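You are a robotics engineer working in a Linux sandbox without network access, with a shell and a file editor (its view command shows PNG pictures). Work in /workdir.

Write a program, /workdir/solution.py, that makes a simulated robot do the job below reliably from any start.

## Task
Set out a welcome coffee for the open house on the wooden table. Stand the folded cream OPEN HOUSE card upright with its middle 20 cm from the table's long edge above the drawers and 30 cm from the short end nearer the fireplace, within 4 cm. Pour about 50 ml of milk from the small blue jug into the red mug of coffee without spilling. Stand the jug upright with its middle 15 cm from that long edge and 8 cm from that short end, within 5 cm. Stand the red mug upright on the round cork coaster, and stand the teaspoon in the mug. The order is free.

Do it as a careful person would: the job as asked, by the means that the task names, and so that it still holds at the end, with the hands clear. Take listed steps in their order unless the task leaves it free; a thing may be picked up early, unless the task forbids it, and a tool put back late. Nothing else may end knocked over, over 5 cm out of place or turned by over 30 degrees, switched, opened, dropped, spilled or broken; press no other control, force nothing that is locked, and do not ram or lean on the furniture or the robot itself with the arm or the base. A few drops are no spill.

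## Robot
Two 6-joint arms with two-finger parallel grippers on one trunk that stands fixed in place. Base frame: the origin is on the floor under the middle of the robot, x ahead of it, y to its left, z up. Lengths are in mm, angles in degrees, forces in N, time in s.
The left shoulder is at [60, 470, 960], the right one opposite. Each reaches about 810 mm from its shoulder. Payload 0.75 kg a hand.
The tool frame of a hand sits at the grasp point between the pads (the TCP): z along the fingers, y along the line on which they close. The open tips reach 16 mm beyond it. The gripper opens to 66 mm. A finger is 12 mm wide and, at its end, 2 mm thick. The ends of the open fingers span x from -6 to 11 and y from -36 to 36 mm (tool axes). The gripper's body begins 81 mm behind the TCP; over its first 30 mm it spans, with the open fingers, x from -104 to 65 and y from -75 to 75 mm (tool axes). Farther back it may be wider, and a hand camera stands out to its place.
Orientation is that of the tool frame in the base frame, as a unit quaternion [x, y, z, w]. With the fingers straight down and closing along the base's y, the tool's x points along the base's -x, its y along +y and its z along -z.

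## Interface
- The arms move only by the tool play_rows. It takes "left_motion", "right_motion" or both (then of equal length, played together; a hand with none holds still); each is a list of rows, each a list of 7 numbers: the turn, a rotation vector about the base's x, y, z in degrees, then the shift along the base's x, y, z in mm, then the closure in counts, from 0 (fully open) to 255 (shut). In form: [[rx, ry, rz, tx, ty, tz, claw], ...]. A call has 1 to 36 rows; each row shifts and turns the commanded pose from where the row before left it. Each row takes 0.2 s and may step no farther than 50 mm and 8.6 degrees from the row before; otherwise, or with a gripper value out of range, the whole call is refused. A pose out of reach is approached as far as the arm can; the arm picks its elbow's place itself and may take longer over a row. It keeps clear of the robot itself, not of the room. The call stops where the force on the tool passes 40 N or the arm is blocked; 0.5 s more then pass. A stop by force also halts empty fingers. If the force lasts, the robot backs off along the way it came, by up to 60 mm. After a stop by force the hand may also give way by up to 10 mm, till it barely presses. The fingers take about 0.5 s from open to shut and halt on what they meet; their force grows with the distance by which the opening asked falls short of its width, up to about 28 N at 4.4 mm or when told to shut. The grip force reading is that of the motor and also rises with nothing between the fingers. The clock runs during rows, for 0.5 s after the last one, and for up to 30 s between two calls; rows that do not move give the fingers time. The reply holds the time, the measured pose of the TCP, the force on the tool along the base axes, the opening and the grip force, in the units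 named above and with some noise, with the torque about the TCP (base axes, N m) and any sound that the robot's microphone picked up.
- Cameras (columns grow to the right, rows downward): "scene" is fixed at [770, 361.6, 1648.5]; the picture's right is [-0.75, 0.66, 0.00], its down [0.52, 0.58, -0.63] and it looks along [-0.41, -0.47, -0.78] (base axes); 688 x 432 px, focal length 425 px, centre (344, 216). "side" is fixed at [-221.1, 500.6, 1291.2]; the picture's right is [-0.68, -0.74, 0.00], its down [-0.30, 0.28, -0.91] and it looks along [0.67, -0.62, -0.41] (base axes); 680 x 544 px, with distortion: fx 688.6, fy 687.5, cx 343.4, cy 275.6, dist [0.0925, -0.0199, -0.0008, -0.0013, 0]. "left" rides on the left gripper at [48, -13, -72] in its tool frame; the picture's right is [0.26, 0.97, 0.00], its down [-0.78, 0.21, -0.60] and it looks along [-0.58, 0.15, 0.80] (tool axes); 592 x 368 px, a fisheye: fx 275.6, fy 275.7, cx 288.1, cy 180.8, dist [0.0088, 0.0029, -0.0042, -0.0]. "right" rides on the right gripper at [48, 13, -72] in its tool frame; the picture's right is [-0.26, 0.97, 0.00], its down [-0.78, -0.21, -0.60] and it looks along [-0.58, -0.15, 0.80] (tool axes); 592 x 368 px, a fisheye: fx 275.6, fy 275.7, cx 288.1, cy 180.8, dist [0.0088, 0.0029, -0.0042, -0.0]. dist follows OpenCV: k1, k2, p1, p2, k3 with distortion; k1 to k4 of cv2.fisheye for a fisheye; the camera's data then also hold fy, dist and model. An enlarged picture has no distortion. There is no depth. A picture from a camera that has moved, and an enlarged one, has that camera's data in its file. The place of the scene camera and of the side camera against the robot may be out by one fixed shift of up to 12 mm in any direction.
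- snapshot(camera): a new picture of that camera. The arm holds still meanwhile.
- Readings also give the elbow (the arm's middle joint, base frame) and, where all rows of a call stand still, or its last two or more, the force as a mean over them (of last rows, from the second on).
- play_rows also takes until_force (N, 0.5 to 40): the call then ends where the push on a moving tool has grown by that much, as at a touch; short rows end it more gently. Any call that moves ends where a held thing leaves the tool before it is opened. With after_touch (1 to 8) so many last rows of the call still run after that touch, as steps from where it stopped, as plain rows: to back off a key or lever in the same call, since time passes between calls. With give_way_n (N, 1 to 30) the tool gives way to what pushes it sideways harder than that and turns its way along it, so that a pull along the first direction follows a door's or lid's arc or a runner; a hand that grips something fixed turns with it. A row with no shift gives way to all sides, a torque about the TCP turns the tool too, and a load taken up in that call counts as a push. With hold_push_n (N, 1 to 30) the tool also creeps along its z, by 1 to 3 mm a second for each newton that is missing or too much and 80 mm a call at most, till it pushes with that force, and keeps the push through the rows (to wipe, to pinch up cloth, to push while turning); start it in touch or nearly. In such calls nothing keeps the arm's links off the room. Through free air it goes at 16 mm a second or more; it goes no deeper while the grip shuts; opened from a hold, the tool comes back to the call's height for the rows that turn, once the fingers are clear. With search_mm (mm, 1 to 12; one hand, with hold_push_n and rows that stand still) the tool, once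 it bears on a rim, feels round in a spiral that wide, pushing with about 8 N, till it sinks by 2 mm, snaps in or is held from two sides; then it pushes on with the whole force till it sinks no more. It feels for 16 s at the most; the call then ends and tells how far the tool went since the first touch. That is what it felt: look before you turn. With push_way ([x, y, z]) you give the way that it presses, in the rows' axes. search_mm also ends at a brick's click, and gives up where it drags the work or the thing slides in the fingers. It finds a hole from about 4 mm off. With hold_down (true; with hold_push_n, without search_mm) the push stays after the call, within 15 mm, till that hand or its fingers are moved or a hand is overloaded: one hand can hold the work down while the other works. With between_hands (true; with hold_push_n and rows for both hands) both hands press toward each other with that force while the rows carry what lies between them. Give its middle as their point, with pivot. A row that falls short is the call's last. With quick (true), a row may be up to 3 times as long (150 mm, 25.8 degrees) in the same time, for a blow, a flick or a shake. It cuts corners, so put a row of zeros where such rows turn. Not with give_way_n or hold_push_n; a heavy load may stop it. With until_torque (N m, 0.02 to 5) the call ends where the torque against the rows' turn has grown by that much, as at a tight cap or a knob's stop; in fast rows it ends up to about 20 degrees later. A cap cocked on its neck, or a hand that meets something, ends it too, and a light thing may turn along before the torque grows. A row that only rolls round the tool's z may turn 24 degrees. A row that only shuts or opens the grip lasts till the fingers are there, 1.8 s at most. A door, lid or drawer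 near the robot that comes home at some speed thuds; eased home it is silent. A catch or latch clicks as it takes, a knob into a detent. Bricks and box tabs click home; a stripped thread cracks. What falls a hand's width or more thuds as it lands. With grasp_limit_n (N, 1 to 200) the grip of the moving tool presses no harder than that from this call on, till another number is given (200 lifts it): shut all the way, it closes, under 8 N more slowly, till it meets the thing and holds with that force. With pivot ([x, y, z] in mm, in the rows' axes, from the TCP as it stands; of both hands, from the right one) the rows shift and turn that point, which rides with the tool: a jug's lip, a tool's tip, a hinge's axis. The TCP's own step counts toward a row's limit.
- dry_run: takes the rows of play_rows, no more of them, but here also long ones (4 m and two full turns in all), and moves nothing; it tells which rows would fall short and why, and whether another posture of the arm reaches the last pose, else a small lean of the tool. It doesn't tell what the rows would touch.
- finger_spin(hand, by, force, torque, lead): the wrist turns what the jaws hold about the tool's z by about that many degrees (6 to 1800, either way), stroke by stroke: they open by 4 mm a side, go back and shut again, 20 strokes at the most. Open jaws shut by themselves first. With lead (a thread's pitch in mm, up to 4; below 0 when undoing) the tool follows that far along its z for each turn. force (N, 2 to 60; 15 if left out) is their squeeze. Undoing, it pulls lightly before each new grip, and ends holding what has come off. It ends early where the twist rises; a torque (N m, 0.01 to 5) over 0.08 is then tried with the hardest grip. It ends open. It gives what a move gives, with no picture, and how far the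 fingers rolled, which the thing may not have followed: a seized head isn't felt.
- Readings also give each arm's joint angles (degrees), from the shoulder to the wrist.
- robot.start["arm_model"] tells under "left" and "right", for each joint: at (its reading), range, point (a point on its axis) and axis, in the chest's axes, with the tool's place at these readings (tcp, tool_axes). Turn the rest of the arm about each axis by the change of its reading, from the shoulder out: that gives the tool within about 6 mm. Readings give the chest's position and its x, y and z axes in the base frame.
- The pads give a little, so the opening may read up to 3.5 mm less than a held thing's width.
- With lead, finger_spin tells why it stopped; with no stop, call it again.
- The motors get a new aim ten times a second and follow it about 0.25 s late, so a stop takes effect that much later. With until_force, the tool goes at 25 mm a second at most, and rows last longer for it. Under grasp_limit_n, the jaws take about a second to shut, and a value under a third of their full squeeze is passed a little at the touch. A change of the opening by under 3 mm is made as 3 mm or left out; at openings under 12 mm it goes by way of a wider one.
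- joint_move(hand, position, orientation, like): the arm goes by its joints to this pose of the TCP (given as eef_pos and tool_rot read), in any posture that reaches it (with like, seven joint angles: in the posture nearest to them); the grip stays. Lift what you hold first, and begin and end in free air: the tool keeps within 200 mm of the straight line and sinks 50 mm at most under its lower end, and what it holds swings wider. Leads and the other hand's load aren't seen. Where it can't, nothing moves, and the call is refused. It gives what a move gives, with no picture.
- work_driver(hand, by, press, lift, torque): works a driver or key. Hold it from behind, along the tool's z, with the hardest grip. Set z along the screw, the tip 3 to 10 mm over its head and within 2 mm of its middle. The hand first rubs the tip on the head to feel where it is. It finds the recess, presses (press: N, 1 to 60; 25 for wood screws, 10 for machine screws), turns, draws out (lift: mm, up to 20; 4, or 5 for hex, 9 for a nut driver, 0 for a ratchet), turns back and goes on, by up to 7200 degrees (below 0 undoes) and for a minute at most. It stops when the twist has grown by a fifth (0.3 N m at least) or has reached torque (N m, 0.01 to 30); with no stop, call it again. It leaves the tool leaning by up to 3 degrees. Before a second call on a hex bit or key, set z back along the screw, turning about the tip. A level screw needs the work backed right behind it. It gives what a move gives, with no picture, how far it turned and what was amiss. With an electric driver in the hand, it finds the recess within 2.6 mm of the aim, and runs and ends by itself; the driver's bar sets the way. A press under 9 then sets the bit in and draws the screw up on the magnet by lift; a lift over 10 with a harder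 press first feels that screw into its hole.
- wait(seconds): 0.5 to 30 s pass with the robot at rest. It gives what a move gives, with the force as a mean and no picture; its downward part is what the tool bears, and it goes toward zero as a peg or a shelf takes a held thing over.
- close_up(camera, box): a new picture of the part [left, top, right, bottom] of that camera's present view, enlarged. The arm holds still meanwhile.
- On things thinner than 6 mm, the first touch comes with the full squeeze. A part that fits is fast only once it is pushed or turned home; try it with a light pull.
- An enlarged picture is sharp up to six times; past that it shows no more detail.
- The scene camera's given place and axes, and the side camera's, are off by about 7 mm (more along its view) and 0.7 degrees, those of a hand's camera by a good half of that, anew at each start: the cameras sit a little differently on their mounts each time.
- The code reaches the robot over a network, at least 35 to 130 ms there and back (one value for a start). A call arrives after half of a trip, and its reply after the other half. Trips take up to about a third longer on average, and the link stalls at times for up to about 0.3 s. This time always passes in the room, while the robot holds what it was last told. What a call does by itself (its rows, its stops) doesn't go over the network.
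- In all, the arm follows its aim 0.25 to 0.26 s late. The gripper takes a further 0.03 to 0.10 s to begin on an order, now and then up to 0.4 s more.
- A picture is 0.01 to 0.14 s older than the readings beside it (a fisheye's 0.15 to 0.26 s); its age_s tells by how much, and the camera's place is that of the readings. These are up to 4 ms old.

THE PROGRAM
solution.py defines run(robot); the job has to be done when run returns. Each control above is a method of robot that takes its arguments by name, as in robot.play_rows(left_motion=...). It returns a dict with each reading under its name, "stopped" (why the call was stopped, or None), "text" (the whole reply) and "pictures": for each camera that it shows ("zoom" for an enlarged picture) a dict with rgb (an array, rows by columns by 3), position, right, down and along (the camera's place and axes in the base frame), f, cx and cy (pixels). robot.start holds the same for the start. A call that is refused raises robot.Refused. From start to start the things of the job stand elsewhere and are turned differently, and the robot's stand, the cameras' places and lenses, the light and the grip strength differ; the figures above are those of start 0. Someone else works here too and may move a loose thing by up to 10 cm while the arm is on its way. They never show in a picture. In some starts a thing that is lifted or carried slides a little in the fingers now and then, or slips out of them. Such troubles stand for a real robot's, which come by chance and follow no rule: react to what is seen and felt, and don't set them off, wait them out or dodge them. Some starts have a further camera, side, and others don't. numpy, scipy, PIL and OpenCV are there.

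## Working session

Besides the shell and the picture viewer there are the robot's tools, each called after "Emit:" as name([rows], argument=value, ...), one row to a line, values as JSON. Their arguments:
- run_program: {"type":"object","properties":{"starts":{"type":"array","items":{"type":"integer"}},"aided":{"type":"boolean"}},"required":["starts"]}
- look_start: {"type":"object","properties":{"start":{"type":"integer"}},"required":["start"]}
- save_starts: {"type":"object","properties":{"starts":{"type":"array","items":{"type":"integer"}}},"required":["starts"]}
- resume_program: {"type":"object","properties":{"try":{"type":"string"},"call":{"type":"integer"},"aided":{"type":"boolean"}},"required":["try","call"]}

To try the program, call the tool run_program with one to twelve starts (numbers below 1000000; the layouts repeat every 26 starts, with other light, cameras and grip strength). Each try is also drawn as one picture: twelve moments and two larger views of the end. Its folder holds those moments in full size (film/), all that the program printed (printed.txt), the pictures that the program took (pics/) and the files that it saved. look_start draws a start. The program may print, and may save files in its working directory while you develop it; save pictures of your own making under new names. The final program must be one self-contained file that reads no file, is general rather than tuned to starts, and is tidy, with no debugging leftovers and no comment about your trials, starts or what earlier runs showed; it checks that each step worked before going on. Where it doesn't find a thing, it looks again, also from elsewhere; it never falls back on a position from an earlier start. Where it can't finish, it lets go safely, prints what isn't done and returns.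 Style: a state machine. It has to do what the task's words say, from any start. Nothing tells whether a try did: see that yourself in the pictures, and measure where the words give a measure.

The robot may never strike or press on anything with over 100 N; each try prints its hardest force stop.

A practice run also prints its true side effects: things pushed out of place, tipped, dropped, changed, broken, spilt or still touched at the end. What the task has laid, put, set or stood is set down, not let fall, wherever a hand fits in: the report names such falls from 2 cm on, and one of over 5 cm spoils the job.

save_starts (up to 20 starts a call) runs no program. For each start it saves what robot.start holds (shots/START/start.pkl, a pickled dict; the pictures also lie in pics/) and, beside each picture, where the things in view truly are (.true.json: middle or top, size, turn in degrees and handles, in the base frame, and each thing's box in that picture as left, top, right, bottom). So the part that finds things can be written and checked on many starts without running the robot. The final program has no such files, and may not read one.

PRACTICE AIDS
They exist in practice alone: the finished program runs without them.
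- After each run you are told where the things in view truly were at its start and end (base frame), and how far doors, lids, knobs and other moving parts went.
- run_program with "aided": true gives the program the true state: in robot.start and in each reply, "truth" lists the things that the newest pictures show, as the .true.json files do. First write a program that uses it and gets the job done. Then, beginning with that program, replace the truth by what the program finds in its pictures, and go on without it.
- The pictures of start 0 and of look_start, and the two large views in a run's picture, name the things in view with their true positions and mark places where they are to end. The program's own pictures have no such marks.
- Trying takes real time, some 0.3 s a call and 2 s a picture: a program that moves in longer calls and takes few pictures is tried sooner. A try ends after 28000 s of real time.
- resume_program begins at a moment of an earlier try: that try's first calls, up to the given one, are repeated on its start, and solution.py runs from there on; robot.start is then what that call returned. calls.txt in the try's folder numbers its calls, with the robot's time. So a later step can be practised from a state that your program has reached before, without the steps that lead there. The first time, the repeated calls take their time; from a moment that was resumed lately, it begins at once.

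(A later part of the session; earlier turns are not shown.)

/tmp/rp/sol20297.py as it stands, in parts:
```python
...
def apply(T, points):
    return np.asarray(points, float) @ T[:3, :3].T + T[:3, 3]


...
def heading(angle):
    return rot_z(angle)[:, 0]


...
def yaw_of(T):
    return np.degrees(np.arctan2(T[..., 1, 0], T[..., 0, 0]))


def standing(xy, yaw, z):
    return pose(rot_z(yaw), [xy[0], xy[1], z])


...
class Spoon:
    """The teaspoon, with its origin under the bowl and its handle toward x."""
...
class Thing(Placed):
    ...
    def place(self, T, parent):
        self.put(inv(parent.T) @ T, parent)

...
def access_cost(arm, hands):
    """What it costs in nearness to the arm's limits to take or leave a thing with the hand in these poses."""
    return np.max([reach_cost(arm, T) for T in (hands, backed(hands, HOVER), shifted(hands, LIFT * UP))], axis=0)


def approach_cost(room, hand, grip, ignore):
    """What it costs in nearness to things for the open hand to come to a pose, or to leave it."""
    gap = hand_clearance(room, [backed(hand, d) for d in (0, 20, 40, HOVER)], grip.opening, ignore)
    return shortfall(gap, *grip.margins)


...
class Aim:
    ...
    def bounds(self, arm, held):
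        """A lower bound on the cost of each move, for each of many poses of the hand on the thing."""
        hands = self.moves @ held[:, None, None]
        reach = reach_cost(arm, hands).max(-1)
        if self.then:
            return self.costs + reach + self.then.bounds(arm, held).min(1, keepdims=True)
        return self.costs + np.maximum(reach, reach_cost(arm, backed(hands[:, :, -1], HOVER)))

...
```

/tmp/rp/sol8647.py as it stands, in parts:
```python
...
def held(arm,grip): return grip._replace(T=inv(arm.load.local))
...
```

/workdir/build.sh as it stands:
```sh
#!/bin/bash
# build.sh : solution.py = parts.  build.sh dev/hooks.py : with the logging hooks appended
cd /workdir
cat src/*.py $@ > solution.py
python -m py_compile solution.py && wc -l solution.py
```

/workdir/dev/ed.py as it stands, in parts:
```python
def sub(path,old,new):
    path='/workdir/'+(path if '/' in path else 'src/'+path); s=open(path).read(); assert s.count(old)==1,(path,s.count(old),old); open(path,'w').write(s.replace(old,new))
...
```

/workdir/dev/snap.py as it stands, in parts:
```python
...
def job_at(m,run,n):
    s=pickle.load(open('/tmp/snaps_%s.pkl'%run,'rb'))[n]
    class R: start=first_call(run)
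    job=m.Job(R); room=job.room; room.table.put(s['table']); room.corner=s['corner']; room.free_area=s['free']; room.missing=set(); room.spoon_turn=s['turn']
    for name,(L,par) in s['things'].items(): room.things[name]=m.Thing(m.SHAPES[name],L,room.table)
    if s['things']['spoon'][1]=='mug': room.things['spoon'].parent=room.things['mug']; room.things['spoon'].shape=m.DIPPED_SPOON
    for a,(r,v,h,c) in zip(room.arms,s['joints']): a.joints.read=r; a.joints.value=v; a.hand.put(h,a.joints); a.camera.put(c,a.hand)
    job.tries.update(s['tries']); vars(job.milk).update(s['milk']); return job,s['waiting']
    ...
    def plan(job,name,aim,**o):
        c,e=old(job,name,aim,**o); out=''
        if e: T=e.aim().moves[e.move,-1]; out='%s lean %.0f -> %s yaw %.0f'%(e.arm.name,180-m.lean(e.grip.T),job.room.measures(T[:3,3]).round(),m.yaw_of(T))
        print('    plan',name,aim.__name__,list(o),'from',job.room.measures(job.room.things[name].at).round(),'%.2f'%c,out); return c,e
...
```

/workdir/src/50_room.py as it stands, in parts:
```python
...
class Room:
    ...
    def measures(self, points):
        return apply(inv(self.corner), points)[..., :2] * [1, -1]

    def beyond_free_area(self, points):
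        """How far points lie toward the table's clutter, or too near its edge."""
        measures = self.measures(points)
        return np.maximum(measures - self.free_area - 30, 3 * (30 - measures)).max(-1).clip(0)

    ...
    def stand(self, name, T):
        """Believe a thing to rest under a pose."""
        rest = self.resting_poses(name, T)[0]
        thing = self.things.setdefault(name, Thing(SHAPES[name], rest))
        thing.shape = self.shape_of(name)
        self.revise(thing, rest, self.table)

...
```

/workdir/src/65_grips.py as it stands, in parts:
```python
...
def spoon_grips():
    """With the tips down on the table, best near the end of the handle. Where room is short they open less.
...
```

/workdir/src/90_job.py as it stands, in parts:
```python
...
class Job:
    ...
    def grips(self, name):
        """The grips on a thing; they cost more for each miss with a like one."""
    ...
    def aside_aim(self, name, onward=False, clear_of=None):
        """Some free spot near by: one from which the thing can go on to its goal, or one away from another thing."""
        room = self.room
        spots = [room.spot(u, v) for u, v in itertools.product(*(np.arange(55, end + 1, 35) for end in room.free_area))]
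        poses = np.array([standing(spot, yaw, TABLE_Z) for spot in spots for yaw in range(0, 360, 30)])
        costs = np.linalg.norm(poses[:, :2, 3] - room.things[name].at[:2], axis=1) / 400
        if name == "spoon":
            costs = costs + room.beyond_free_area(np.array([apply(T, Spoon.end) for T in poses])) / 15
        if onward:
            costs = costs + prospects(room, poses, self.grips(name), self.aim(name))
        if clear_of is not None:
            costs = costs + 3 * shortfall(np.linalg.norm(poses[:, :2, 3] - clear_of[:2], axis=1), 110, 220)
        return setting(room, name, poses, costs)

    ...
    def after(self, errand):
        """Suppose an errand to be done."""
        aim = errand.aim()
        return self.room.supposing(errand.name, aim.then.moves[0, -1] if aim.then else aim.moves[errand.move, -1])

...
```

```bash
cd /workdir && cat src/50_room.py; cat dev/t_551.py
```

```text
# ----------------------------------------------------------------------------
# The room: where things are, kept up to date from all cameras.
# ----------------------------------------------------------------------------

# Standard deviations of corrections: three turns, then three shifts.
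ON_TABLE = [0.05, 0.05, 10, 6, 6, 0.1]
LEANING = [1.5, 1.5, 10, 6, 6, 1]
IN_HAND = [3, 3, 3, 3, 3, 3]
HAND_SLACK = np.array([0.3, 0.3, 0.3, 1.2, 1.2, 1.2])


def verdict(shares, least):
    """Whether a thing's outline met its edges in the pictures, with at least this share of each part;
    None if it was hardly in view."""
    met, seen = np.moveaxis(shares, -1, 0)
    overall, clear_view = met.sum(0) > 0.5 * seen.sum(0) - 0.12, (met > np.maximum(0.6, 0.75 * seen)).any(0)
    return bool(((overall | clear_view) & (met.sum(0) >= least)).all()) if seen.sum(0).max() > 0.25 else None


class Room:
    """The things, the table's corner and the true places of cameras and hands."""

    def __init__(self, link):
        self.link, self.arms, self.belief = link, link.arms, Belief()
        self.table, self.slab = Placed(np.eye(4)), Thing(Slab(), np.eye(4))
        self.things, self.missing, self.sighted = {}, set(SHAPES), set()
        self.corner = self.free_area = self.spoon_turn = None
        self.cameras = {arm.name: arm.camera for arm in self.arms}
        self.lenses = link.robot.start["pictures"]
        self.fixed = [name for name in ("scene", "side") if name in self.lenses]
        for name in self.fixed:
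            self.cameras[name] = Placed(camera_pose(self.lenses[name]))
            self.belief.admit(self.cameras[name], [0.6, 0.6, 0.6, 8, 8, 9])
        for arm in self.arms:
            self.belief.admit(arm.joints, [0.8, 1, 1, 2.5, 2.5, 2.5])
            self.belief.admit(arm.camera, [0.3, 0.3, 0.3, 3.5, 3.5, 3.5])

    @property
    def middle(self):
        """A point amid the things, or in front of the robot while none is known."""
        return np.median([t.at for t in self.things.values()] or [[450, 0, TABLE_Z]], axis=0)

    def riding_on(self, carrier):
        return [t for t in self.things.values() if t.rides_on(carrier)]

    def spot(self, inward, along):
        """The point of the table that is so far from its long edge and from its short end."""
        return apply(self.corner, [inward, -along, 0])

    def measures(self, points):
        return apply(inv(self.corner), points)[..., :2] * [1, -1]

    def beyond_free_area(self, points):
        """How far points lie toward the table's clutter, or too near its edge."""
        measures = self.measures(points)
        return np.maximum(measures - self.free_area - 30, 3 * (30 - measures)).max(-1).clip(0)

    def layout(self):
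        return {name: (t.parent, t.local) for name, t in self.things.items()}

    def changed_since(self, layout, by):
        """Whether a part of any thing has moved by so much against what carries it."""
        for name, thing in self.things.items():
            parent, before = layout.get(name, (None, None))
            if parent is not thing.parent:
                return True
            moves = apply(thing.local, thing.shape.cloud) - apply(before, thing.shape.cloud)
            if thing.shape is not DIPPED_SPOON and np.linalg.norm(moves, axis=1).max() > by:
                return True
        return False

    def resting_poses(self, name, T):
        """How a thing may rest under a pose, from low to high: at the coaster's rim it is in doubt."""
        if name == "coaster" or "coaster" not in self.things:
            return [standing(T[:2, 3], yaw_of(T), TABLE_Z)]
        poses = [resting(SHAPES[name], T, self.things["coaster"].at, Disc.radius + more) for more in (-8, 0, 8)]
        return poses[:1] + [b for a, b in zip(poses, poses[1:]) if not np.allclose(a, b, atol=0.01)]

    def revise(self, thing, T, parent):
        """Believe a thing to be in another pose. A standing mug that seems turned was rather misjudged before,
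        so the spoon in it goes on leaning the same way."""
        for rider in self.things.values():
            if rider.parent is thing and thing.parent is self.table:
                rider.put(pose(rot_z(thing.yaw - yaw_of(T))) @ rider.local, thing)
        thing.place(T, parent)

    def shape_of(self, name):
        """A spoon that has to be found anew during the work may have got onto the papers."""
        return STRAY_SPOON if name == "spoon" and self.corner is not None else SHAPES[name]

    def stand(self, name, T):
        """Believe a thing to rest under a pose."""
        rest = self.resting_poses(name, T)[0]
        thing = self.things.setdefault(name, Thing(SHAPES[name], rest))
        thing.shape = self.shape_of(name)
        self.revise(thing, rest, self.table)

    @contextlib.contextmanager
    def supposing(self, name, T):
        """Take a standing thing to be elsewhere for a while."""
        thing = self.things[name]
        real = thing.local
        thing.place(T, self.table)
        yield
        thing.put(real, self.table)

    def dip(self, turn, slope=31):
        """Believe the spoon to lean in the mug."""
        spoon = self.things["spoon"]
        self.belief.dismiss(spoon)
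        spoon.shape, self.spoon_turn = DIPPED_SPOON, turn
        spoon.put(spoon_in_mug(turn, slope), self.things["mug"])

    def forget(self, name):
        self.missing.discard(name)
        if name in self.things:
            self.belief.dismiss(self.things.pop(name))

    def picture(self, name, focus=None):
        """A picture of a camera, enlarged on the points of focus; None if they are out of its view."""
        if focus is None:
            return self.masked(name, self.link.call("snapshot", camera=name)["pictures"][name])
        lens = Picture(self.lenses[name], self.cameras[name])
        size = np.array(lens.free.shape[::-1])
        pixels = lens.project(focus)
        middle, half = (pixels.max(0) + pixels.min(0)) / 2, np.maximum(np.ptp(pixels, axis=0) / 2 + 6, size / 14)
        box = np.clip([middle - half, middle + half], 0, size).astype(int)
        if (box[1] - box[0]).min() < 24:
            return None
        return self.masked(name, self.link.call("close_up", camera=name, box=box.ravel().tolist())["pictures"]["zoom"])

    def masked(self, name, data):
        picture = Picture(data, self.cameras[name])
        for arm in self.arms:
            bodies = arm.kinematics.bodies(arm.hand.T, arm.q, arm.opening)
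            picture.hide(bodies[:2] if arm.name == name else bodies)
        return picture

    def close_ups(self, things, margin):
        corners = box_points(*[(-margin, margin)] * 2, (0, 1), 999)
        focus = np.vstack([t.cloud[::3, None] + corners for t in things]).reshape(-1, 3)
        return [p for p in (self.picture(name, focus) for name in self.fixed) if p]

    def calibrate_mount(self, arm, pictures):
        """Find where the hand's camera sits from where it sees the finger tips; False if it does not see them."""
        tips = Thing(FingerTips(arm.opening), np.eye(4), arm.hand)
        for picture in pictures:
            picture.free[3:-3, 3:-3] = 1
            picture.refresh()
        shifts = np.vstack([square_grid(11, 1.0) + depth * UP for depth in range(-12, 13, 2)])
        tried = np.hstack([0 * shifts, shifts @ arm.camera.T[:3, :3].T])
        scores = sum(agreement(p, tips, tried, slack=1.0) for p in pictures)
        arm.camera.value = arm.camera.value - np.r_[0, 0, 0, shifts[scores.argmax()]]
        cov, shares = adjust(self.belief, pictures, [tips], (2.5, 2, 1.5, 1, 1))
        if shares[0][..., 0].max(0).min() < 0.5:
            self.belief.assume(self.belief.mean)
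            return False
        self.belief.cov, self.belief.mean = cov, self.belief.values
        return True

    def keep(self, picture):
        """Tie a picture of a hand's camera to the table for later use."""
        picture.camera = Placed(inv(self.table.T) @ picture.T, self.table)
        return picture

    def register(self, picture):
        """Fit the place of a kept picture to the things as they are now believed to stand."""
        belief = Belief()
        belief.admit(picture.camera, [0.5, 0.5, 0.5, 5, 5, 5])
        known = [t for name, t in self.things.items() if name not in self.missing]
        adjust(belief, [picture], known, blockers=self.blockers())

    def search_table(self, pictures, names):
        """Give each of these things its likeliest place anywhere on the table in front of the robot."""
        for name in sorted(names):
            _, T = search(pictures, self.shape_of(name), np.array([450, 0, TABLE_Z]), 500, tries=6)
            if T is not None:
                self.stand(name, T)
                self.missing.add(name)

    def fix_corner(self, pictures, goals):
        """Find the table's corner, and take the strip that the things and their goals span as free of clutter."""
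        places = np.array([t.at for t in self.things.values()])
        score, corner = find_corner(pictures, places, self.blockers())
        if score < 0.5:
            return False
        self.corner = corner
        self.belief.dismiss(self.table)
        self.free_area = np.maximum(np.max(goals, axis=0), [0, self.measures(places)[:, 1].max()])
        return True

    def blockers(self):
        return [t for t in self.things.values() if t.shape.height > 30] + [self.slab]

    def fit(self, pictures):
        """Fit everything to the pictures; returns the covariance and a verdict by thing."""
        things = {name: t for name, t in self.things.items() if t.shape is not DIPPED_SPOON}
        for thing in things.values():
            thing.put(thing.local, thing.parent)
            at_rest = LEANING if lean(thing.T) > 1 or thing.shape is STRAY_SPOON else ON_TABLE
            self.belief.admit(thing, at_rest if thing.parent is self.table else IN_HAND)
        cov, shares = adjust(self.belief, pictures, list(things.values()), blockers=self.blockers())
        # Much of the clutter looks a little like a spoon.
        least = [0.75 * (t.shape is STRAY_SPOON and name in self.missing) for name, t in things.items()]
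        return cov, dict(zip(things, map(verdict, shares, least)))

    def observe(self, arms, doubt=0.0):
        """Bring the belief up to date with pictures of these arms' cameras and the fixed ones."""
        for arm in arms:
            arm.relax()
            arm.hand.put(np.eye(4), arm.joints)
            self.belief.admit(arm.hand, HAND_SLACK * (1 if arm.load is None else 2))
        if self.corner is None:
            self.belief.admit(self.table, [1e-3, 1e-3, 3, 40, 40, 1e-3])
        near = [self.picture(arm.name) for arm in arms]
        if not self.things:
            return near
        pictures = near + self.close_ups(self.things.values(), 25)
        self.align_cameras(pictures, doubt)
        before = self.layout()
        cov, verdicts = self.fit(pictures)
        doubted = [name for name in verdicts if verdicts[name] is False]
        if any([self.seek(name, pictures) for name in doubted]):
            pictures = near + self.close_ups(self.things.values(), 25)
            cov, verdicts = self.fit(pictures)
        self.belief.cov, self.belief.mean = cov, self.belief.values
        self.sighted = {name for name in verdicts if verdicts[name]}
        self.missing -= self.sighted
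        for name in set(doubted) - self.sighted:
            thing, (parent, local) = self.things[name], before[name]
            earlier = Thing(thing.shape, local, parent)
            if parent is self.table:
                self.missing.add(name)
            if parent is self.table or evidence(pictures, earlier) > evidence(pictures, thing) - 0.1:
                self.revise(thing, earlier.T, parent)
        if self.spoon_turn is not None and "spoon" in self.missing and "mug" in self.sighted:
            self.seek_spoon_in_mug(pictures, self.spoon_turn)
        return pictures

    def align_cameras(self, pictures, doubt):
        """Bring the cameras that are known too roughly for a fit near to their places."""
        things = [t for t in self.things.values() if t.parent is self.table]
        at_things = np.hstack([np.radians(np.cross(np.eye(3), self.middle).T), np.eye(3)])
        for picture in pictures:
            L = self.belief.lever(picture.camera)
            cov = L @ self.belief.cov @ L.T
            if np.trace(at_things @ cov @ at_things.T) > 7 ** 2:
                align(self.belief, picture, things, cov + np.diag([0] * 3 + [doubt ** 2] * 3))

    def seek(self, name, pictures):
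        """Search for a thing that isn't seen where it was believed to be; True if there is a likelier place."""
        thing = self.things[name]
        if thing.parent is self.table:
            pictures = pictures + self.close_ups([thing], 130)
            level = standing(thing.at, thing.yaw, TABLE_Z)
            found = [search(pictures, thing.shape, level[:3, 3], 200), sweep(pictures, thing.shape, level, 12)]
            rests = self.resting_poses(name, max(found, key=first)[1])
            score, T = max((sweep(pictures, thing.shape, rest, 12) for rest in rests), key=first)
        else:
            score, T = swing(pictures, thing)
        half_hidden = thing.parent is self.table and any(arm.load for arm in self.arms)
        if score < evidence(pictures, thing) + (0.2 if half_hidden else 0.03):
            return False
        self.revise(thing, T, thing.parent)
        return True

    def seek_spoon_in_mug(self, pictures, turn=None):
        """See whether the spoon is in the mug, and which way it leans. Unless it was let go there, leaning toward
        `turn`, no single picture is trusted."""
        ranges = (range(0, 360, 3), range(16, 35, 3)) if turn is None else (range(-60, 61, 3), range(22, 35, 3))
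        swings, slopes = np.array(list(itertools.product(*ranges))).T
        turns = swings + (turn or 0)
        poses = self.things["mug"].T @ list(map(spoon_in_mug, turns, slopes))
        shows = np.array([handle_shows(p, poses) for p in pictures])
        doubts = shows.max(0) + 0.45 if turn is None else np.abs(swings) / 300 + np.abs(slopes - 31) / 60
        scores = shows.sum(0) - doubts
        if scores.max() > 0.25:
            self.dip(turns[scores.argmax()], slopes[scores.argmax()])
            self.missing.discard("spoon")

    def level(self, arm, low, high):
        """The level of the drink between two bounds, as an arm's camera and the fixed ones see it; else None."""
        mug = self.things["mug"]
        focus = mug.at + box_points((-50, 50), (-50, 50), (60, 110), 999)
        pictures = [self.picture(name, focus) for name in (arm.name, *self.fixed)]
        scores = sum(waterline(p, mug, [self.things["jug"]]) for p in pictures if p) * (LEVELS > low) * (LEVELS < high)
        if scores.max() < 0.25:
            return None
        weights = np.maximum(scores - 0.6 * scores.max(), 0) * (np.abs(LEVELS - LEVELS[scores.argmax()]) < 2)
        return weights @ LEVELS / weights.sum()


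from snap import *
import sys,time
m=obs.mod(); trace(m)
for run,mid,yaw,z in (('043_start560',(506,88),113,0),('043_start561',(489,294),6,4.5),('042_start550',(584,205),49,3)):
    job,w=job_at(m,run,60); room=job.room
    true_c={'043_start560':(453,198),'043_start561':(453,269),'042_start550':(453,127)}[run]
    off=room.things['coaster'].at-[*true_c,760]
    T=m.standing(np.array([*mid,0])+off+48*m.heading(yaw),yaw+180,760+z); room.stand('spoon',T)
    if z: room.things['spoon'].place(T,room.table)
    t0=time.time(); e=job.next_errand(w); print(run,e.name,e.arm.name,e.aim.func.__name__,'tips',m.apply(e.grip.T,m.FINGER_TIPS),'z axis',e.grip.T[:3,2].round(2),'%.0f s'%(time.time()-t0))
```

```bash
cd /workdir/dev && cat snap.py && cat > t_552.py <<'EOF'
from snap import *
import sys,time
m=obs.mod()
for run,mid,yaw,z in (('042_start550',(584,205),49,3),):
    job,w=job_at(m,run,60); room=job.room
    true_c={'043_start560':(453,198),'043_start561':(453,269),'042_start550':(453,127)}[run]
    off=room.things['coaster'].at-[*true_c,760]
    T=m.standing(np.array([*mid,0])+off+48*m.heading(yaw),yaw+180,760+z); room.stand('spoon',T)
    if z: room.things['spoon'].place(T,room.table)
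    print({n:(room.measures(t.at).round(),round(t.yaw)) for n,t in room.things.items()})
    t0=time.time()
    cost,e=job.plan('spoon',job.aside_aim,onward=True); print(cost,time.time()-t0)
    aim=e.aim(); end=aim.moves[e.move,-1]; print('aside',room.measures(end[:3,3]),m.yaw_of(end),aim.costs[e.move])
    with job.after(e):
        th=room.things['spoon']; a=job.aim('spoon')
        for arm in room.arms:
            gs=job.grips('spoon')
            ac=m.access_cost(arm,th.T@np.array([g.T for g in gs]))
            for g,c in zip(gs,ac):
                b=a.bounds(arm,g.held[None]).min()
                if c+b<np.inf:
                    print(arm.name,m.apply(g.T,m.FINGER_TIPS).round(),g.T[:3,2].round(2),g.opening,'%.2f %.2f %.2f'%(g.cost,c,b),m.approach_cost(room,th.T@g.T,g,[th]),a.plan(room,arm,th,g,th.T,3)[0])
EOF
cd .. && ./build.sh && cd dev && python t_552.py
```

```text
import pickle,obs,numpy as np,time
from replay import load_calls,unpack
np.set_printoptions(precision=1,suppress=True,linewidth=200)
def first_call(run):
    with open('/workdir/runs/%s/calls.pkl'%run,'rb') as f: return unpack(pickle.load(f)[2])
def job_at(m,run,n):
    s=pickle.load(open('/tmp/snaps_%s.pkl'%run,'rb'))[n]
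    class R: start=first_call(run)
    job=m.Job(R); room=job.room; room.table.put(s['table']); room.corner=s['corner']; room.free_area=s['free']; room.missing=set(); room.spoon_turn=s['turn']
    for name,(L,par) in s['things'].items(): room.things[name]=m.Thing(m.SHAPES[name],L,room.table)
    if s['things']['spoon'][1]=='mug': room.things['spoon'].parent=room.things['mug']; room.things['spoon'].shape=m.DIPPED_SPOON
    for a,(r,v,h,c) in zip(room.arms,s['joints']): a.joints.read=r; a.joints.value=v; a.hand.put(h,a.joints); a.camera.put(c,a.hand)
    job.tries.update(s['tries']); vars(job.milk).update(s['milk']); return job,s['waiting']
def trace(m):
    old=m.Job.plan
    def plan(job,name,aim,**o):
        c,e=old(job,name,aim,**o); out=''
        if e: T=e.aim().moves[e.move,-1]; out='%s lean %.0f -> %s yaw %.0f'%(e.arm.name,180-m.lean(e.grip.T),job.room.measures(T[:3,3]).round(),m.yaw_of(T))
        print('    plan',name,aim.__name__,list(o),'from',job.room.measures(job.room.things[name].at).round(),'%.2f'%c,out); return c,e
    m.Job.plan=plan
2474 solution.py
{'card': (array([133., 373.]), 3), 'coaster': (array([189., 179.]), 0), 'jug': (array([51., 41.]), 59), 'mug': (array([ 38., 176.]), 49), 'spoon': (array([385., 212.]), -131)}
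3.931701003139456 0.705963134765625
aside [195.  90.] -120.00000000000001 0.7642956818011757
left [94.  0.  3.] [-0.6  0.  -0.8] 23 0.23 0.00 0.30 inf 0.30464654291041876
left [94.  0.  3.] [-0.6  0.  -0.8] 15 0.73 0.00 0.30 inf 0.30464654291041876
left [94.  0.  3.] [-0.6  0.  -0.8] 23 0.23 0.00 0.34 inf 0.3415872884185106
left [94.  0.  3.] [-0.6  0.  -0.8] 15 0.73 0.00 0.34 inf 0.3415872884185106
left [94.  0.  2.] [-0.5  0.  -0.9] 23 0.13 0.00 0.24 inf 0.2585851190768771
left [94.  0.  2.] [-0.5  0.  -0.9] 15 0.63 0.00 0.24 inf 0.256182518979736
left [94.  0.  2.] [-0.5  0.  -0.9] 23 0.13 0.00 0.25 inf 0.26726343521514495
left [94.  0.  2.] [-0.5  0.  -0.9] 15 0.63 0.00 0.25 inf 0.26486083511800457
left [93.  0.  2.] [-0.3  0.  -0.9] 23 0.00 0.00 0.20 inf 0.2983959240762344
left [93.  0.  2.] [-0.3  0.  -0.9] 15 0.50 0.00 0.20 inf 0.28408626752775246
left [93.  0.  2.] [-0.3  0.  -0.9] 23 0.00 0.00 0.20 inf 0.2983959240762344
left [93.  0.  2.] [-0.3  0.  -0.9] 15 0.50 0.00 0.20 inf 0.2840862675277507
left [93.  0.  1.] [-0.2  0.  -1. ] 23 0.17 0.00 0.15 inf 0.4130792128571086
left [93.  0.  1.] [-0.2  0.  -1. ] 15 0.67 0.00 0.15 inf 0.37498593504147176
left [93.  0.  1.] [-0.2  0.  -1. ] 23 0.17 0.00 0.16 inf 0.41820365533658116
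left [93.  0.  1.] [-0.2  0.  -1. ] 15 0.67 0.00 0.16 inf 0.38011037752096494
left [93.  0.  0.] [ 0.  0. -1.] 23 0.33 0.00 0.15 inf 0.5953270087473661
left [93.  0.  0.] [ 0.  0. -1.] 15 0.83 0.00 0.15 inf 0.5305633855915857
left [93.  0.  0.] [ 0.  0. -1.] 23 0.33 0.00 0.15 inf 0.5953270087473661
left [93.  0.  0.] [ 0.  0. -1.] 15 0.83 0.00 0.15 inf 0.5305633855915857
left [102.   0.   3.] [-0.6  0.  -0.8] 23 0.55 0.01 0.33 inf 0.33977487019342917
left [102.   0.   3.] [-0.6  0.  -0.8] 15 1.05 0.01 0.33 inf 0.33977487019342917
left [102.   0.   3.] [-0.6  0.  -0.8] 23 0.55 0.03 0.39 inf 0.3913598723546833
left [102.   0.   3.] [-0.6  0.  -0.8] 15 1.05 0.03 0.39 inf 0.3913598723546833
left [102.   0.   2.] [-0.5  0.  -0.9] 23 0.45 0.00 0.25 inf 0.2508436560410816
left [102.   0.   2.] [-0.5  0.  -0.9] 15 0.95 0.00 0.25 inf 0.2508436560410816
left [102.   0.   2.] [-0.5  0.  -0.9] 23 0.45 0.00 0.27 inf 0.2665983415568438
left [102.   0.   2.] [-0.5  0.  -0.9] 15 0.95 0.00 0.27 inf 0.2665983415568438
left [101.   0.   2.] [-0.3  0.  -0.9] 23 0.32 0.00 0.20 inf 0.2
left [101.   0.   2.] [-0.3  0.  -0.9] 15 0.82 0.00 0.20 inf 0.2
left [101.   0.   2.] [-0.3  0.  -0.9] 23 0.32 0.00 0.20 inf 0.20181420122305918
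left [101.   0.   2.] [-0.3  0.  -0.9] 15 0.82 0.00 0.20 inf 0.20181420122305918
left [101.   0.   1.] [-0.2  0.  -1. ] 23 0.49 0.00 0.16 inf 0.15681427737232068
left [101.   0.   1.] [-0.2  0.  -1. ] 15 0.99 0.00 0.16 inf 0.15681427737232068
left [101.   0.   1.] [-0.2  0.  -1. ] 23 0.49 0.00 0.17 inf 0.16728381926946911
left [101.   0.   1.] [-0.2  0.  -1. ] 15 0.99 0.00 0.17 inf 0.16728381926946911
left [101.   0.   0.] [ 0.  0. -1.] 23 0.65 0.00 0.15 inf 0.15
left [101.   0.   0.] [ 0.  0. -1.] 15 1.15 0.00 0.15 inf 0.15
left [101.   0.   0.] [ 0.  0. -1.] 23 0.65 0.00 0.15 inf 0.15
left [101.   0.   0.] [ 0.  0. -1.] 15 1.15 0.00 0.15 inf 0.15
left [84.  0.  3.] [-0.6  0.  -0.8] 23 0.63 0.00 0.26 inf 0.7792560313140001
left [84.  0.  3.] [-0.6  0.  -0.8] 15 1.13 0.00 0.26 inf 0.7677298771755383
left [84.  0.  3.] [-0.6  0.  -0.8] 23 0.63 0.00 0.30 inf 0.7792560313140001
left [84.  0.  3.] [-0.6  0.  -0.8] 15 1.13 0.00 0.30 inf 0.7677298771755383
left [84.  0.  2.] [-0.5  0.  -0.9] 23 0.53 0.00 0.21 inf 0.8672795686257442
left [84.  0.  2.] [-0.5  0.  -0.9] 15 1.03 0.00 0.21 inf 0.8423361687478852
left [84.  0.  2.] [-0.5  0.  -0.9] 23 0.53 0.00 0.23 inf 0.8715155686839363
left [84.  0.  2.] [-0.5  0.  -0.9] 15 1.03 0.00 0.23 inf 0.8465721688060773
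left [83.  0.  2.] [-0.3  0.  -0.9] 23 0.40 0.00 0.19 inf 0.97557191211988
left [83.  0.  2.] [-0.3  0.  -0.9] 15 0.90 0.00 0.19 inf 0.9284044070925657
left [83.  0.  2.] [-0.3  0.  -0.9] 23 0.40 0.00 0.20 inf 0.9802049860556553
left [83.  0.  2.] [-0.3  0.  -0.9] 15 0.90 0.00 0.20 inf 0.9330374810283408
left [83.  0.  1.] [-0.2  0.  -1. ] 23 0.57 0.00 0.15 inf 2.3076813735250052
left [83.  0.  1.] [-0.2  0.  -1. ] 15 1.07 0.00 0.15 inf 2.054607480973188
left [83.  0.  1.] [-0.2  0.  -1. ] 23 0.57 0.00 0.15 inf 1.1756728529939897
left [83.  0.  1.] [-0.2  0.  -1. ] 15 1.07 0.00 0.15 inf 1.099224584899298
left [83.  0.  0.] [ 0.  0. -1.] 23 0.73 0.00 0.15 inf inf
left [83.  0.  0.] [ 0.  0. -1.] 15 1.23 0.00 0.15 inf inf
left [83.  0.  0.] [ 0.  0. -1.] 23 0.73 0.00 0.15 inf 1.3596508180147426
left [83.  0.  0.] [ 0.  0. -1.] 15 1.23 0.00 0.15 inf 1.258677752157868
left [68.  0.  3.] [-0.6  0.  -0.8] 23 1.27 0.00 0.22 inf inf
left [68.  0.  3.] [-0.6  0.  -0.8] 15 1.77 0.00 0.22 inf inf
left [68.  0.  3.] [-0.6  0.  -0.8] 23 1.27 0.00 0.25 inf inf
left [68.  0.  3.] [-0.6  0.  -0.8] 15 1.77 0.00 0.25 inf inf
left [68.  0.  2.] [-0.5  0.  -0.9] 23 1.17 0.00 0.20 inf inf
left [68.  0.  2.] [-0.5  0.  -0.9] 15 1.67 0.00 0.20 inf inf
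left [68.  0.  2.] [-0.5  0.  -0.9] 23 1.17 0.00 0.20 inf inf
left [68.  0.  2.] [-0.5  0.  -0.9] 15 1.67 0.00 0.20 inf inf
left [67.  0.  2.] [-0.3  0.  -0.9] 23 1.04 0.00 0.16 inf inf
left [67.  0.  2.] [-0.3  0.  -0.9] 15 1.54 0.00 0.16 inf inf
left [67.  0.  2.] [-0.3  0.  -0.9] 23 1.04 0.00 0.17 inf inf
left [67.  0.  2.] [-0.3  0.  -0.9] 15 1.54 0.00 0.17 inf inf
left [67.  0.  1.] [-0.2  0.  -1. ] 23 1.21 0.00 0.15 inf inf
left [67.  0.  1.] [-0.2  0.  -1. ] 15 1.71 0.00 0.15 inf inf
left [67.  0.  1.] [-0.2  0.  -1. ] 23 1.21 0.00 0.15 inf inf
left [67.  0.  1.] [-0.2  0.  -1. ] 15 1.71 0.00 0.15 inf inf
left [67.  0.  0.] [ 0.  0. -1.] 23 1.37 0.00 0.15 inf inf
left [67.  0.  0.] [ 0.  0. -1.] 15 1.87 0.00 0.15 inf inf
left [67.  0.  0.] [ 0.  0. -1.] 23 1.37 0.00 0.15 inf inf
left [67.  0.  0.] [ 0.  0. -1.] 15 1.87 0.00 0.15 inf inf
left [51.  0.  3.] [-0.6  0.  -0.8] 23 1.95 0.00 0.20 inf inf
left [51.  0.  3.] [-0.6  0.  -0.8] 15 2.45 0.00 0.20 inf inf
left [51.  0.  3.] [-0.6  0.  -0.8] 23 1.95 0.00 0.20 inf inf
left [51.  0.  3.] [-0.6  0.  -0.8] 15 2.45 0.00 0.20 inf inf
left [51.  0.  2.] [-0.5  0.  -0.9] 23 1.85 0.00 0.17 inf inf
left [51.  0.  2.] [-0.5  0.  -0.9] 15 2.35 0.00 0.17 inf inf
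left [51.  0.  2.] [-0.5  0.  -0.9] 23 1.85 0.00 0.18 inf inf
left [51.  0.  2.] [-0.5  0.  -0.9] 15 2.35 0.00 0.18 inf inf
left [50.  0.  2.] [-0.3  0.  -0.9] 23 1.72 0.00 0.15 inf inf
left [50.  0.  2.] [-0.3  0.  -0.9] 15 2.22 0.00 0.15 inf inf
left [50.  0.  2.] [-0.3  0.  -0.9] 23 1.72 0.00 0.15 inf inf
left [50.  0.  2.] [-0.3  0.  -0.9] 15 2.22 0.00 0.15 inf inf
left [50.  0.  1.] [-0.2  0.  -1. ] 23 1.89 0.00 0.15 inf inf
left [50.  0.  1.] [-0.2  0.  -1. ] 15 2.39 0.00 0.15 0.9481849801222781 inf
left [50.  0.  1.] [-0.2  0.  -1. ] 23 1.89 0.00 0.15 inf inf
left [50.  0.  1.] [-0.2  0.  -1. ] 15 2.39 0.00 0.15 inf inf
left [50.  0.  0.] [ 0.  0. -1.] 23 2.05 0.00 0.18 0.11313588982331764 inf
left [50.  0.  0.] [ 0.  0. -1.] 15 2.55 0.00 0.18 0.08022932907138314 inf
left [50.  0.  0.] [ 0.  0. -1.] 23 2.05 0.00 0.17 0.3960434890434649 inf
left [50.  0.  0.] [ 0.  0. -1.] 15 2.55 0.00 0.17 0.28085078447403605 inf
left [43.  0.  6.] [ 0.  0. -1.] 15 2.20 0.00 0.19 0.0 inf
left [43.  0.  6.] [ 0.  0. -1.] 15 2.20 0.00 0.18 0.0 inf
left [43.  0.  6.] [ 0.   0.2 -1. ] 15 2.76 0.00 0.19 inf inf
left [43.  0.  6.] [ 0.   0.2 -1. ] 15 2.76 0.00 0.18 inf inf
left [43.  0.  6.] [ 0.  -0.2 -1. ] 15 2.76 0.00 0.19 0.2214891541324609 inf
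left [43.  0.  6.] [ 0.  -0.2 -1. ] 15 2.76 0.00 0.18 0.7241059798060943 inf
left [43.  0.  6.] [ 0.   0.5 -0.9] 15 3.32 0.97 0.18 inf inf
left [44.  0.  8.] [-0.4  0.  -0.9] 15 2.45 0.00 0.15 inf inf
left [44.  0.  8.] [-0.4  0.  -0.9] 15 2.45 0.00 0.16 inf inf
left [44. -1.  8.] [-0.4  0.2 -0.9] 15 3.01 0.00 0.15 inf inf
left [44. -1.  8.] [-0.4  0.2 -0.9] 15 3.01 0.00 0.16 inf inf
left [44.  1.  8.] [-0.4 -0.2 -0.9] 15 3.01 0.05 0.15 inf inf
left [44.  1.  8.] [-0.4 -0.2 -0.9] 15 3.01 0.07 0.16 inf inf
left [44. -1.  8.] [-0.4  0.4 -0.8] 15 3.57 0.00 0.16 inf inf
left [52.  0.  8.] [ 0.4  0.  -0.9] 15 2.45 0.00 0.32 0.0 inf
left [52.  0.  8.] [ 0.4  0.  -0.9] 15 2.45 0.00 0.30 0.0 inf
left [52. -1.  8.] [ 0.4  0.2 -0.9] 15 3.01 0.00 0.32 0.0 inf
left [52. -1.  8.] [ 0.4  0.2 -0.9] 15 3.01 0.00 0.30 0.0 inf
left [52.  1.  8.] [ 0.4 -0.2 -0.9] 15 3.01 0.00 0.32 0.0 inf
left [52.  1.  8.] [ 0.4 -0.2 -0.9] 15 3.01 0.00 0.30 0.0 inf
left [52. -1.  8.] [ 0.4  0.4 -0.8] 15 3.57 0.09 0.32 0.1712439329003384 inf
left [52.  1.  8.] [ 0.4 -0.4 -0.8] 15 3.57 0.14 0.32 0.0 inf
left [52.  1.  8.] [ 0.4 -0.4 -0.8] 15 3.57 0.17 0.30 0.0 inf
left [45.  0.  9.] [-0.7  0.  -0.7] 15 2.65 0.00 0.27 inf inf
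left [45.  0.  9.] [-0.7  0.  -0.7] 15 2.65 0.00 0.31 inf inf
left [45. -1.  9.] [-0.7  0.2 -0.7] 15 3.21 0.00 0.27 inf inf
left [45. -1.  9.] [-0.7  0.2 -0.7] 15 3.21 0.00 0.31 inf inf
left [45.  1.  9.] [-0.7 -0.2 -0.7] 15 3.21 0.87 0.27 inf inf
left [45.  1.  9.] [-0.7 -0.2 -0.7] 15 3.21 0.95 0.31 inf inf
left [45. -2.  9.] [-0.7  0.3 -0.6] 15 3.77 0.00 0.31 inf inf
left [51.  0.  9.] [ 0.7  0.  -0.7] 15 2.65 0.00 1.06 inf inf
left [51.  0.  9.] [ 0.7  0.  -0.7] 15 2.65 0.00 1.00 0.0 inf
left [51. -1.  9.] [ 0.7  0.2 -0.7] 15 3.21 0.00 1.06 inf inf
left [51. -1.  9.] [ 0.7  0.2 -0.7] 15 3.21 0.00 1.00 0.16227073053710536 inf
left [51.  1.  9.] [ 0.7 -0.2 -0.7] 15 3.21 0.00 1.06 inf inf
left [51.  1.  9.] [ 0.7 -0.2 -0.7] 15 3.21 0.00 1.00 0.16227073053710536 inf
left [51. -2.  9.] [ 0.7  0.3 -0.6] 15 3.77 0.00 1.06 inf inf
left [51.  2.  9.] [ 0.7 -0.3 -0.6] 15 3.77 0.03 1.06 inf inf
left [51.  2.  9.] [ 0.7 -0.3 -0.6] 15 3.77 0.02 1.00 inf inf
right [94.  0.  3.] [-0.6  0.  -0.8] 23 0.23 0.04 0.45 inf 0.551853331328215
right [94.  0.  3.] [-0.6  0.  -0.8] 15 0.73 0.04 0.45 inf 0.551853331328215
right [94.  0.  3.] [-0.6  0.  -0.8] 23 0.23 0.91 0.55 inf 0.55
right [94.  0.  3.] [-0.6  0.  -0.8] 15 0.73 0.91 0.55 inf 0.55
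right [94.  0.  2.] [-0.5  0.  -0.9] 23 0.13 0.33 0.07 inf 0.08469263082608014
right [94.  0.  2.] [-0.5  0.  -0.9] 15 0.63 0.33 0.07 inf 0.08229003072893974
right [102.   0.   3.] [-0.6  0.  -0.8] 23 0.55 0.03 0.55 inf 0.55
right [102.   0.   3.] [-0.6  0.  -0.8] 15 1.05 0.03 0.55 inf 0.55
right [102.   0.   3.] [-0.6  0.  -0.8] 23 0.55 0.86 0.55 inf 0.55
right [102.   0.   3.] [-0.6  0.  -0.8] 15 1.05 0.86 0.55 inf 0.55
right [102.   0.   2.] [-0.5  0.  -0.9] 23 0.45 0.12 0.13 inf 0.1497669594451746
right [102.   0.   2.] [-0.5  0.  -0.9] 15 0.95 0.12 0.13 inf 0.1497669594451746
right [84.  0.  3.] [-0.6  0.  -0.8] 23 0.63 0.10 0.28 inf 0.6427913692230577
right [84.  0.  3.] [-0.6  0.  -0.8] 15 1.13 0.10 0.28 inf 0.6312652150845959
right [84.  0.  3.] [-0.6  0.  -0.8] 23 0.63 0.98 0.43 inf 0.6337369859498458
right [84.  0.  3.] [-0.6  0.  -0.8] 15 1.13 0.98 0.43 inf 0.6222108318113857
right [84.  0.  2.] [-0.5  0.  -0.9] 23 0.53 0.75 0.05 inf 0.771515568683953
right [84.  0.  2.] [-0.5  0.  -0.9] 15 1.03 0.75 0.05 inf 0.7465721688060916
right [68.  0.  3.] [-0.6  0.  -0.8] 23 1.27 0.57 0.09 inf inf
right [68.  0.  3.] [-0.6  0.  -0.8] 15 1.77 0.57 0.09 inf inf
right [45.  0.  9.] [-0.7  0.  -0.7] 15 2.65 0.71 0.52 inf inf
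right [45.  0.  9.] [-0.7  0.  -0.7] 15 2.65 0.93 0.50 inf inf
right [45. -1.  9.] [-0.7  0.2 -0.7] 15 3.21 0.40 0.52 inf inf
right [45. -1.  9.] [-0.7  0.2 -0.7] 15 3.21 0.33 0.50 inf inf
right [45.  1.  9.] [-0.7 -0.2 -0.7] 15 3.21 0.51 0.52 inf inf
right [45.  1.  9.] [-0.7 -0.2 -0.7] 15 3.21 0.69 0.50 inf inf
right [45. -2.  9.] [-0.7  0.3 -0.6] 15 3.77 0.72 0.52 inf inf
right [45. -2.  9.] [-0.7  0.3 -0.6] 15 3.77 0.57 0.50 inf inf
right [45.  2.  9.] [-0.7 -0.3 -0.6] 15 3.77 0.45 0.52 inf inf
right [45.  2.  9.] [-0.7 -0.3 -0.6] 15 3.77 0.37 0.50 inf inf
```

```bash
cd /workdir/dev && cat > t_tmp.py <<'EOF'
from ed import *
sub('90_job.py','''            costs = costs + room.beyond_free_area(np.array([apply(T, Spoon.end) for T in poses])) / 15
''','''            best = min(spoon_grips(), key=lambda grip: grip.cost)
            costs = costs + [min(approach_cost(room, T @ best.T, best, [room.things[name]]), 3) for T in poses]
            costs = costs + room.beyond_free_area(np.array([apply(T, Spoon.end) for T in poses])) / 15
''')
EOF
python t_tmp.py && cd .. && ./build.sh && cd dev && python t_551.py; cat hooks.py | head -80
```

```text
2476 solution.py
    plan spoon aim [] from [168. 249.] inf 
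    plan spoon aside_aim ['onward'] from [168. 249.] 3.79 left lean 45 -> [125. 125.] yaw 90
    plan spoon aim [] from [125. 125.] 0.70 left lean 10 -> [ 89. 323.] yaw -75
    plan mug aim [] from [ 86. 327.] 1.30 left lean 30 -> [191. 178.] yaw 0
    plan spoon aim [] from [168. 249.] inf 
    plan spoon aside_aim ['onward'] from [168. 249.] 4.10 left lean 28 -> [ 90. 300.] yaw 150
    plan spoon aim [] from [ 90. 300.] 1.00 left lean 20 -> [188. 175.] yaw 0
    plan jug aim [] from [62. 26.] inf 
    plan card aim [] from [ 70. 462.] inf 
    plan mug aside_aim ['onward', 'clear_of'] from [ 86. 327.] 1.70 left lean 30 -> [195.  55.] yaw -120
    plan spoon aim [] from [168. 249.] inf 
    plan spoon aside_aim ['onward'] from [168. 249.] 3.14 left lean 25 -> [ 55. 160.] yaw 0
    plan spoon aim [] from [ 55. 160.] 0.65 left lean 0 -> [199.  54.] yaw -120
    plan jug aside_aim ['onward', 'clear_of'] from [62. 26.] 1.33 left lean 0 -> [55. 55.] yaw 30
    plan spoon aim [] from [168. 249.] inf 
    plan spoon aside_aim ['onward'] from [168. 249.] 4.18 left lean 45 -> [ 55. 230.] yaw 30
    plan spoon aim [] from [ 55. 230.] 2.48 left lean 10 -> [ 89. 323.] yaw -75
    plan card aside_aim ['onward', 'clear_of'] from [ 70. 462.] 7.95 right lean 25 -> [ 55. 440.] yaw -150
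    plan spoon aim [] from [168. 249.] inf 
    plan spoon aside_aim ['onward'] from [168. 249.] 3.79 left lean 45 -> [125. 125.] yaw 90
    plan spoon aim [] from [125. 125.] 0.70 left lean 10 -> [ 89. 323.] yaw -75
043_start560 spoon left aside_aim tips [51.5  0.   9.5] z axis [ 0.7  0.  -0.7] 39 s
    plan spoon aim [] from [271. 218.] inf 
    plan spoon aside_aim ['onward'] from [271. 218.] 3.28 left lean 0 -> [ 90. 300.] yaw 60
    plan spoon aim [] from [ 90. 300.] 0.13 left lean 20 -> [ 37. 186.] yaw 14
    plan mug aim [] from [ 41. 188.] inf 
    plan jug aim [] from [72. 78.] 1.43 left lean 20 -> [148. 138.] yaw 70
    plan spoon aim [] from [271. 218.] inf 
    plan spoon aside_aim ['onward'] from [271. 218.] 3.28 left lean 0 -> [ 90. 300.] yaw 60
    plan spoon aim [] from [ 90. 300.] 0.13 left lean 20 -> [ 37. 186.] yaw 14
    plan card aim [] from [105. 399.] 2.76 left lean 40 -> [200. 300.] yaw 30
    plan spoon aim [] from [271. 218.] inf 
    plan spoon aside_aim ['onward'] from [271. 218.] 4.61 left lean 25 -> [125. 125.] yaw 60
    plan spoon aim [] from [125. 125.] 0.10 left lean 20 -> [ 37. 186.] yaw 14
    plan mug aside_aim ['onward', 'clear_of'] from [ 41. 188.] inf 
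    plan jug aside_aim ['onward', 'clear_of'] from [72. 78.] 0.70 left lean 0 -> [55. 90.] yaw 60
    plan spoon aim [] from [271. 218.] inf 
    plan spoon aside_aim ['onward'] from [271. 218.] 3.28 left lean 0 -> [ 90. 300.] yaw 60
    plan spoon aim [] from [ 90. 300.] 0.13 left lean 20 -> [ 37. 186.] yaw 14
    plan card aside_aim ['onward', 'clear_of'] from [105. 399.] 2.16 left lean 40 -> [125. 370.] yaw 0
    plan spoon aim [] from [271. 218.] inf 
    plan spoon aside_aim ['onward'] from [271. 218.] 3.50 left lean 0 -> [ 90. 300.] yaw 60
    plan spoon aim [] from [ 90. 300.] 0.13 left lean 20 -> [ 37. 186.] yaw 14
043_start561 spoon left aside_aim tips [43.1  0.   6. ] z axis [ 0.  0. -1.] 36 s
    plan spoon aim [] from [385. 212.] inf 
    plan spoon aside_aim ['onward'] from [385. 212.] 4.01 left lean 28 -> [125. 125.] yaw 90
    plan spoon aim [] from [125. 125.] 0.30 left lean 20 -> [ 34. 173.] yaw 9
    plan mug aim [] from [ 38. 176.] 0.01 left lean 0 -> [189. 179.] yaw 45
    plan spoon aim [] from [385. 212.] inf 
    plan spoon aside_aim ['onward'] from [385. 212.] 5.88 left lean 14 -> [125.  55.] yaw 60
    plan spoon aim [] from [125.  55.] 1.07 left lean 20 -> [184. 178.] yaw 35
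    plan jug aim [] from [51. 41.] 6.06 left lean 10 -> [135. 244.] yaw 10
    plan spoon aim [] from [385. 212.] inf 
    plan spoon aside_aim ['onward'] from [385. 212.] 6.22 left lean 47 -> [195. 370.] yaw 150
    plan spoon aim [] from [195. 370.] 0.39 left lean 28 -> [ 34. 173.] yaw 9
    plan card aim [] from [133. 373.] 0.86 right lean 40 -> [192. 308.] yaw 45
    plan spoon aim [] from [385. 212.] inf 
    plan spoon aside_aim ['onward'] from [385. 212.] 4.01 left lean 28 -> [125. 125.] yaw 90
    plan spoon aim [] from [125. 125.] 0.30 left lean 20 -> [ 34. 173.] yaw 9
    plan mug aside_aim ['onward', 'clear_of'] from [ 38. 176.] 0.09 left lean 0 -> [ 55. 160.] yaw 60
    plan spoon aim [] from [385. 212.] inf 
    plan spoon aside_aim ['onward'] from [385. 212.] 4.43 left lean 14 -> [125.  90.] yaw 60
    plan spoon aim [] from [125.  90.] 0.28 left lean 20 -> [ 51. 159.] yaw 30
    plan jug aside_aim ['onward', 'clear_of'] from [51. 41.] 0.77 left lean 0 -> [55. 55.] yaw 60
    plan spoon aim [] from [385. 212.] inf 
    plan spoon aside_aim ['onward'] from [385. 212.] 4.15 left lean 28 -> [ 90. 125.] yaw 60
    plan spoon aim [] from [ 90. 125.] 0.30 left lean 20 -> [ 34. 173.] yaw 9
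    plan card aside_aim ['onward', 'clear_of'] from [133. 373.] 1.09 right lean 40 -> [125. 370.] yaw 0
    plan spoon aim [] from [385. 212.] inf 
    plan spoon aside_aim ['onward'] from [385. 212.] 4.01 left lean 28 -> [125. 125.] yaw 90
    plan spoon aim [] from [125. 125.] 0.30 left lean 20 -> [ 34. 173.] yaw 9
042_start550 spoon left aside_aim tips [43.6 -0.5  8. ] z axis [-0.4  0.2 -0.9] 41 s


# ======================= development hooks (never in the final program) =======================
import pickle, time, traceback, os
np.set_printoptions(precision=1, suppress=True, linewidth=220)
NAMES={'jug':'milk jug','mug':'mug','card':'open house sign','coaster':'coaster','spoon':'teaspoon'}
class H: n=0; t=0.0; truth={}; log=None; calls=[]; job=None; dumps=True; record=True; out='.'; cpu=0; stop=None
def say(*a):
    if H.log is None: H.log=open(H.out+'/log.txt','w')
    print('[%3d %5.0f]'%(H.n,H.t),*a,file=H.log,flush=True)
def true_pose(n,t):
    c=np.array(t['centre']); y=t['yaw']
    if n=='mug': c=c-18.6*heading(y)
    if n=='jug': c=c-18.9*heading(y)
    if n=='spoon': c=c+48*heading(y); y+=180
    return standing(c,y,t['foot_top_z'][0])
def draw(pic,things,mask=True):
    im=np.clip(pic.rgb[:,:,::-1],0,255).astype(np.uint8).copy()
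    if mask: im[pic.free<0.5]=im[pic.free<0.5]*0.85+[25,0,25]
    for t in things:
        for k,p,n in t.outline(pic.eye):
            u=np.round(pic.project(p)).astype(int); ok=(u>=0).all(1)&(u[:,0]<im.shape[1])&(u[:,1]<im.shape[0])
            im[u[ok,1],u[ok,0]]=(0,255,0)
    return im
def dump(pics,things,tag=''):
    if not H.dumps or not pics: return
    ims=[draw(p,things) for p in pics]; h=max(i.shape[0] for i in ims)
    cv2.imwrite(H.out+'/v%03d%s.jpg'%(H.n,tag),np.hstack([np.pad(i,((0,h-i.shape[0]),(0,0),(0,0))) for i in ims]))
def errs(room):
    out=''
    for n,t in room.things.items():
        if NAMES[n] in H.truth and t.parent is room.table:
            T=true_pose(n,H.truth[NAMES[n]]); out+=' %s(%.0f %.0f %.0f)'%(n[:3],*(t.at-T[:3,3])[:2],wrap((t.yaw-bearing(T[:3,0]))*360/max(t.shape.turns,1))*t.shape.turns/360)
    return out
def _pack(reply):
    r={k:v for k,v in reply.items() if k!='pictures'}
    r['pictures']={c:{**d,'rgb':cv2.imencode('.png',np.asarray(d['rgb'],np.uint8),[cv2.IMWRITE_PNG_COMPRESSION,1])[1]} for c,d in (reply.get('pictures') or {}).items()}
    return r
def _rec(x):
    with open('calls.pkl','ab') as f: pickle.dump(x,f)
class _Spy:
    def __init__(s,robot):
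        s._r=robot; s.start=robot.start; s.Refused=robot.Refused
        if H.record: _rec(('start',{},_pack(robot.start)))
        s._see(robot.start)
    def _see(s,reply):
        H.t=reply.get('t',H.t)
        for t in reply.get('truth') or []:
            if 'centre' in t: H.truth[t['name']]=t
    def __getattr__(s,control):
        def call(**a):
            try: reply=getattr(s._r,control)(**a)
            except s.Refused as e:
                H.record and _rec((control,a,str(e))); say('REFUSED',control,e); raise
            H.n+=1; s._see(reply)
            if H.record: _rec((control,a,_pack(reply)))
            extra=[k for k in reply if 'sound' in k or 'heard' in k]
            if reply.get('stopped') or extra or 'out of reach' in reply['text']: say('REPLY',control,reply.get('stopped'),[(k,reply[k]) for k in extra],reply['text'][:200] if 'out of reach' in reply['text'] else '')
            return reply
        return call
def _wrap(owner,name):
    old=getattr(owner,name) if owner is not None else globals()[name]
    def deco(f):
        @functools.wraps(old)
        def new(*a,**k): return f(old,*a,**k)
        if owner is None: globals()[name]=new
        else: setattr(owner,name,new)
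    return deco
def _state(old,job):
    e=job.errand; say('==',old.__name__,e.name if e else '','cpu %.0f'%(time.process_time()-H.cpu))
    try: return old(job)
    except Trouble as t: say('TROUBLE',t); raise
for _n in 'survey inspect search look_into_mug stretch find_table choose check post_lookout approach grasp lift carry pour straighten lower put_down release withdraw recover sink finish report'.split():
    if hasattr(Job,_n): _wrap(Job,_n)(_state)
@_wrap(None,'adjust')
def _(old,belief,pictures,things,*a,**k):
    cov,shares=old(belief,pictures,things,*a,**k); H.shares=dict(zip(things,shares)); return cov,shares
@_wrap(Room,'fit')
def _(old,room,pictures):
    cov,v=old(room,pictures)
```

```bash
cd /workdir && sed -i 's/most=4/most=3/' dev/droptest.py && ./build.sh dev/hooks.py dev/droptest.py
```

```text
2658 solution.py
```

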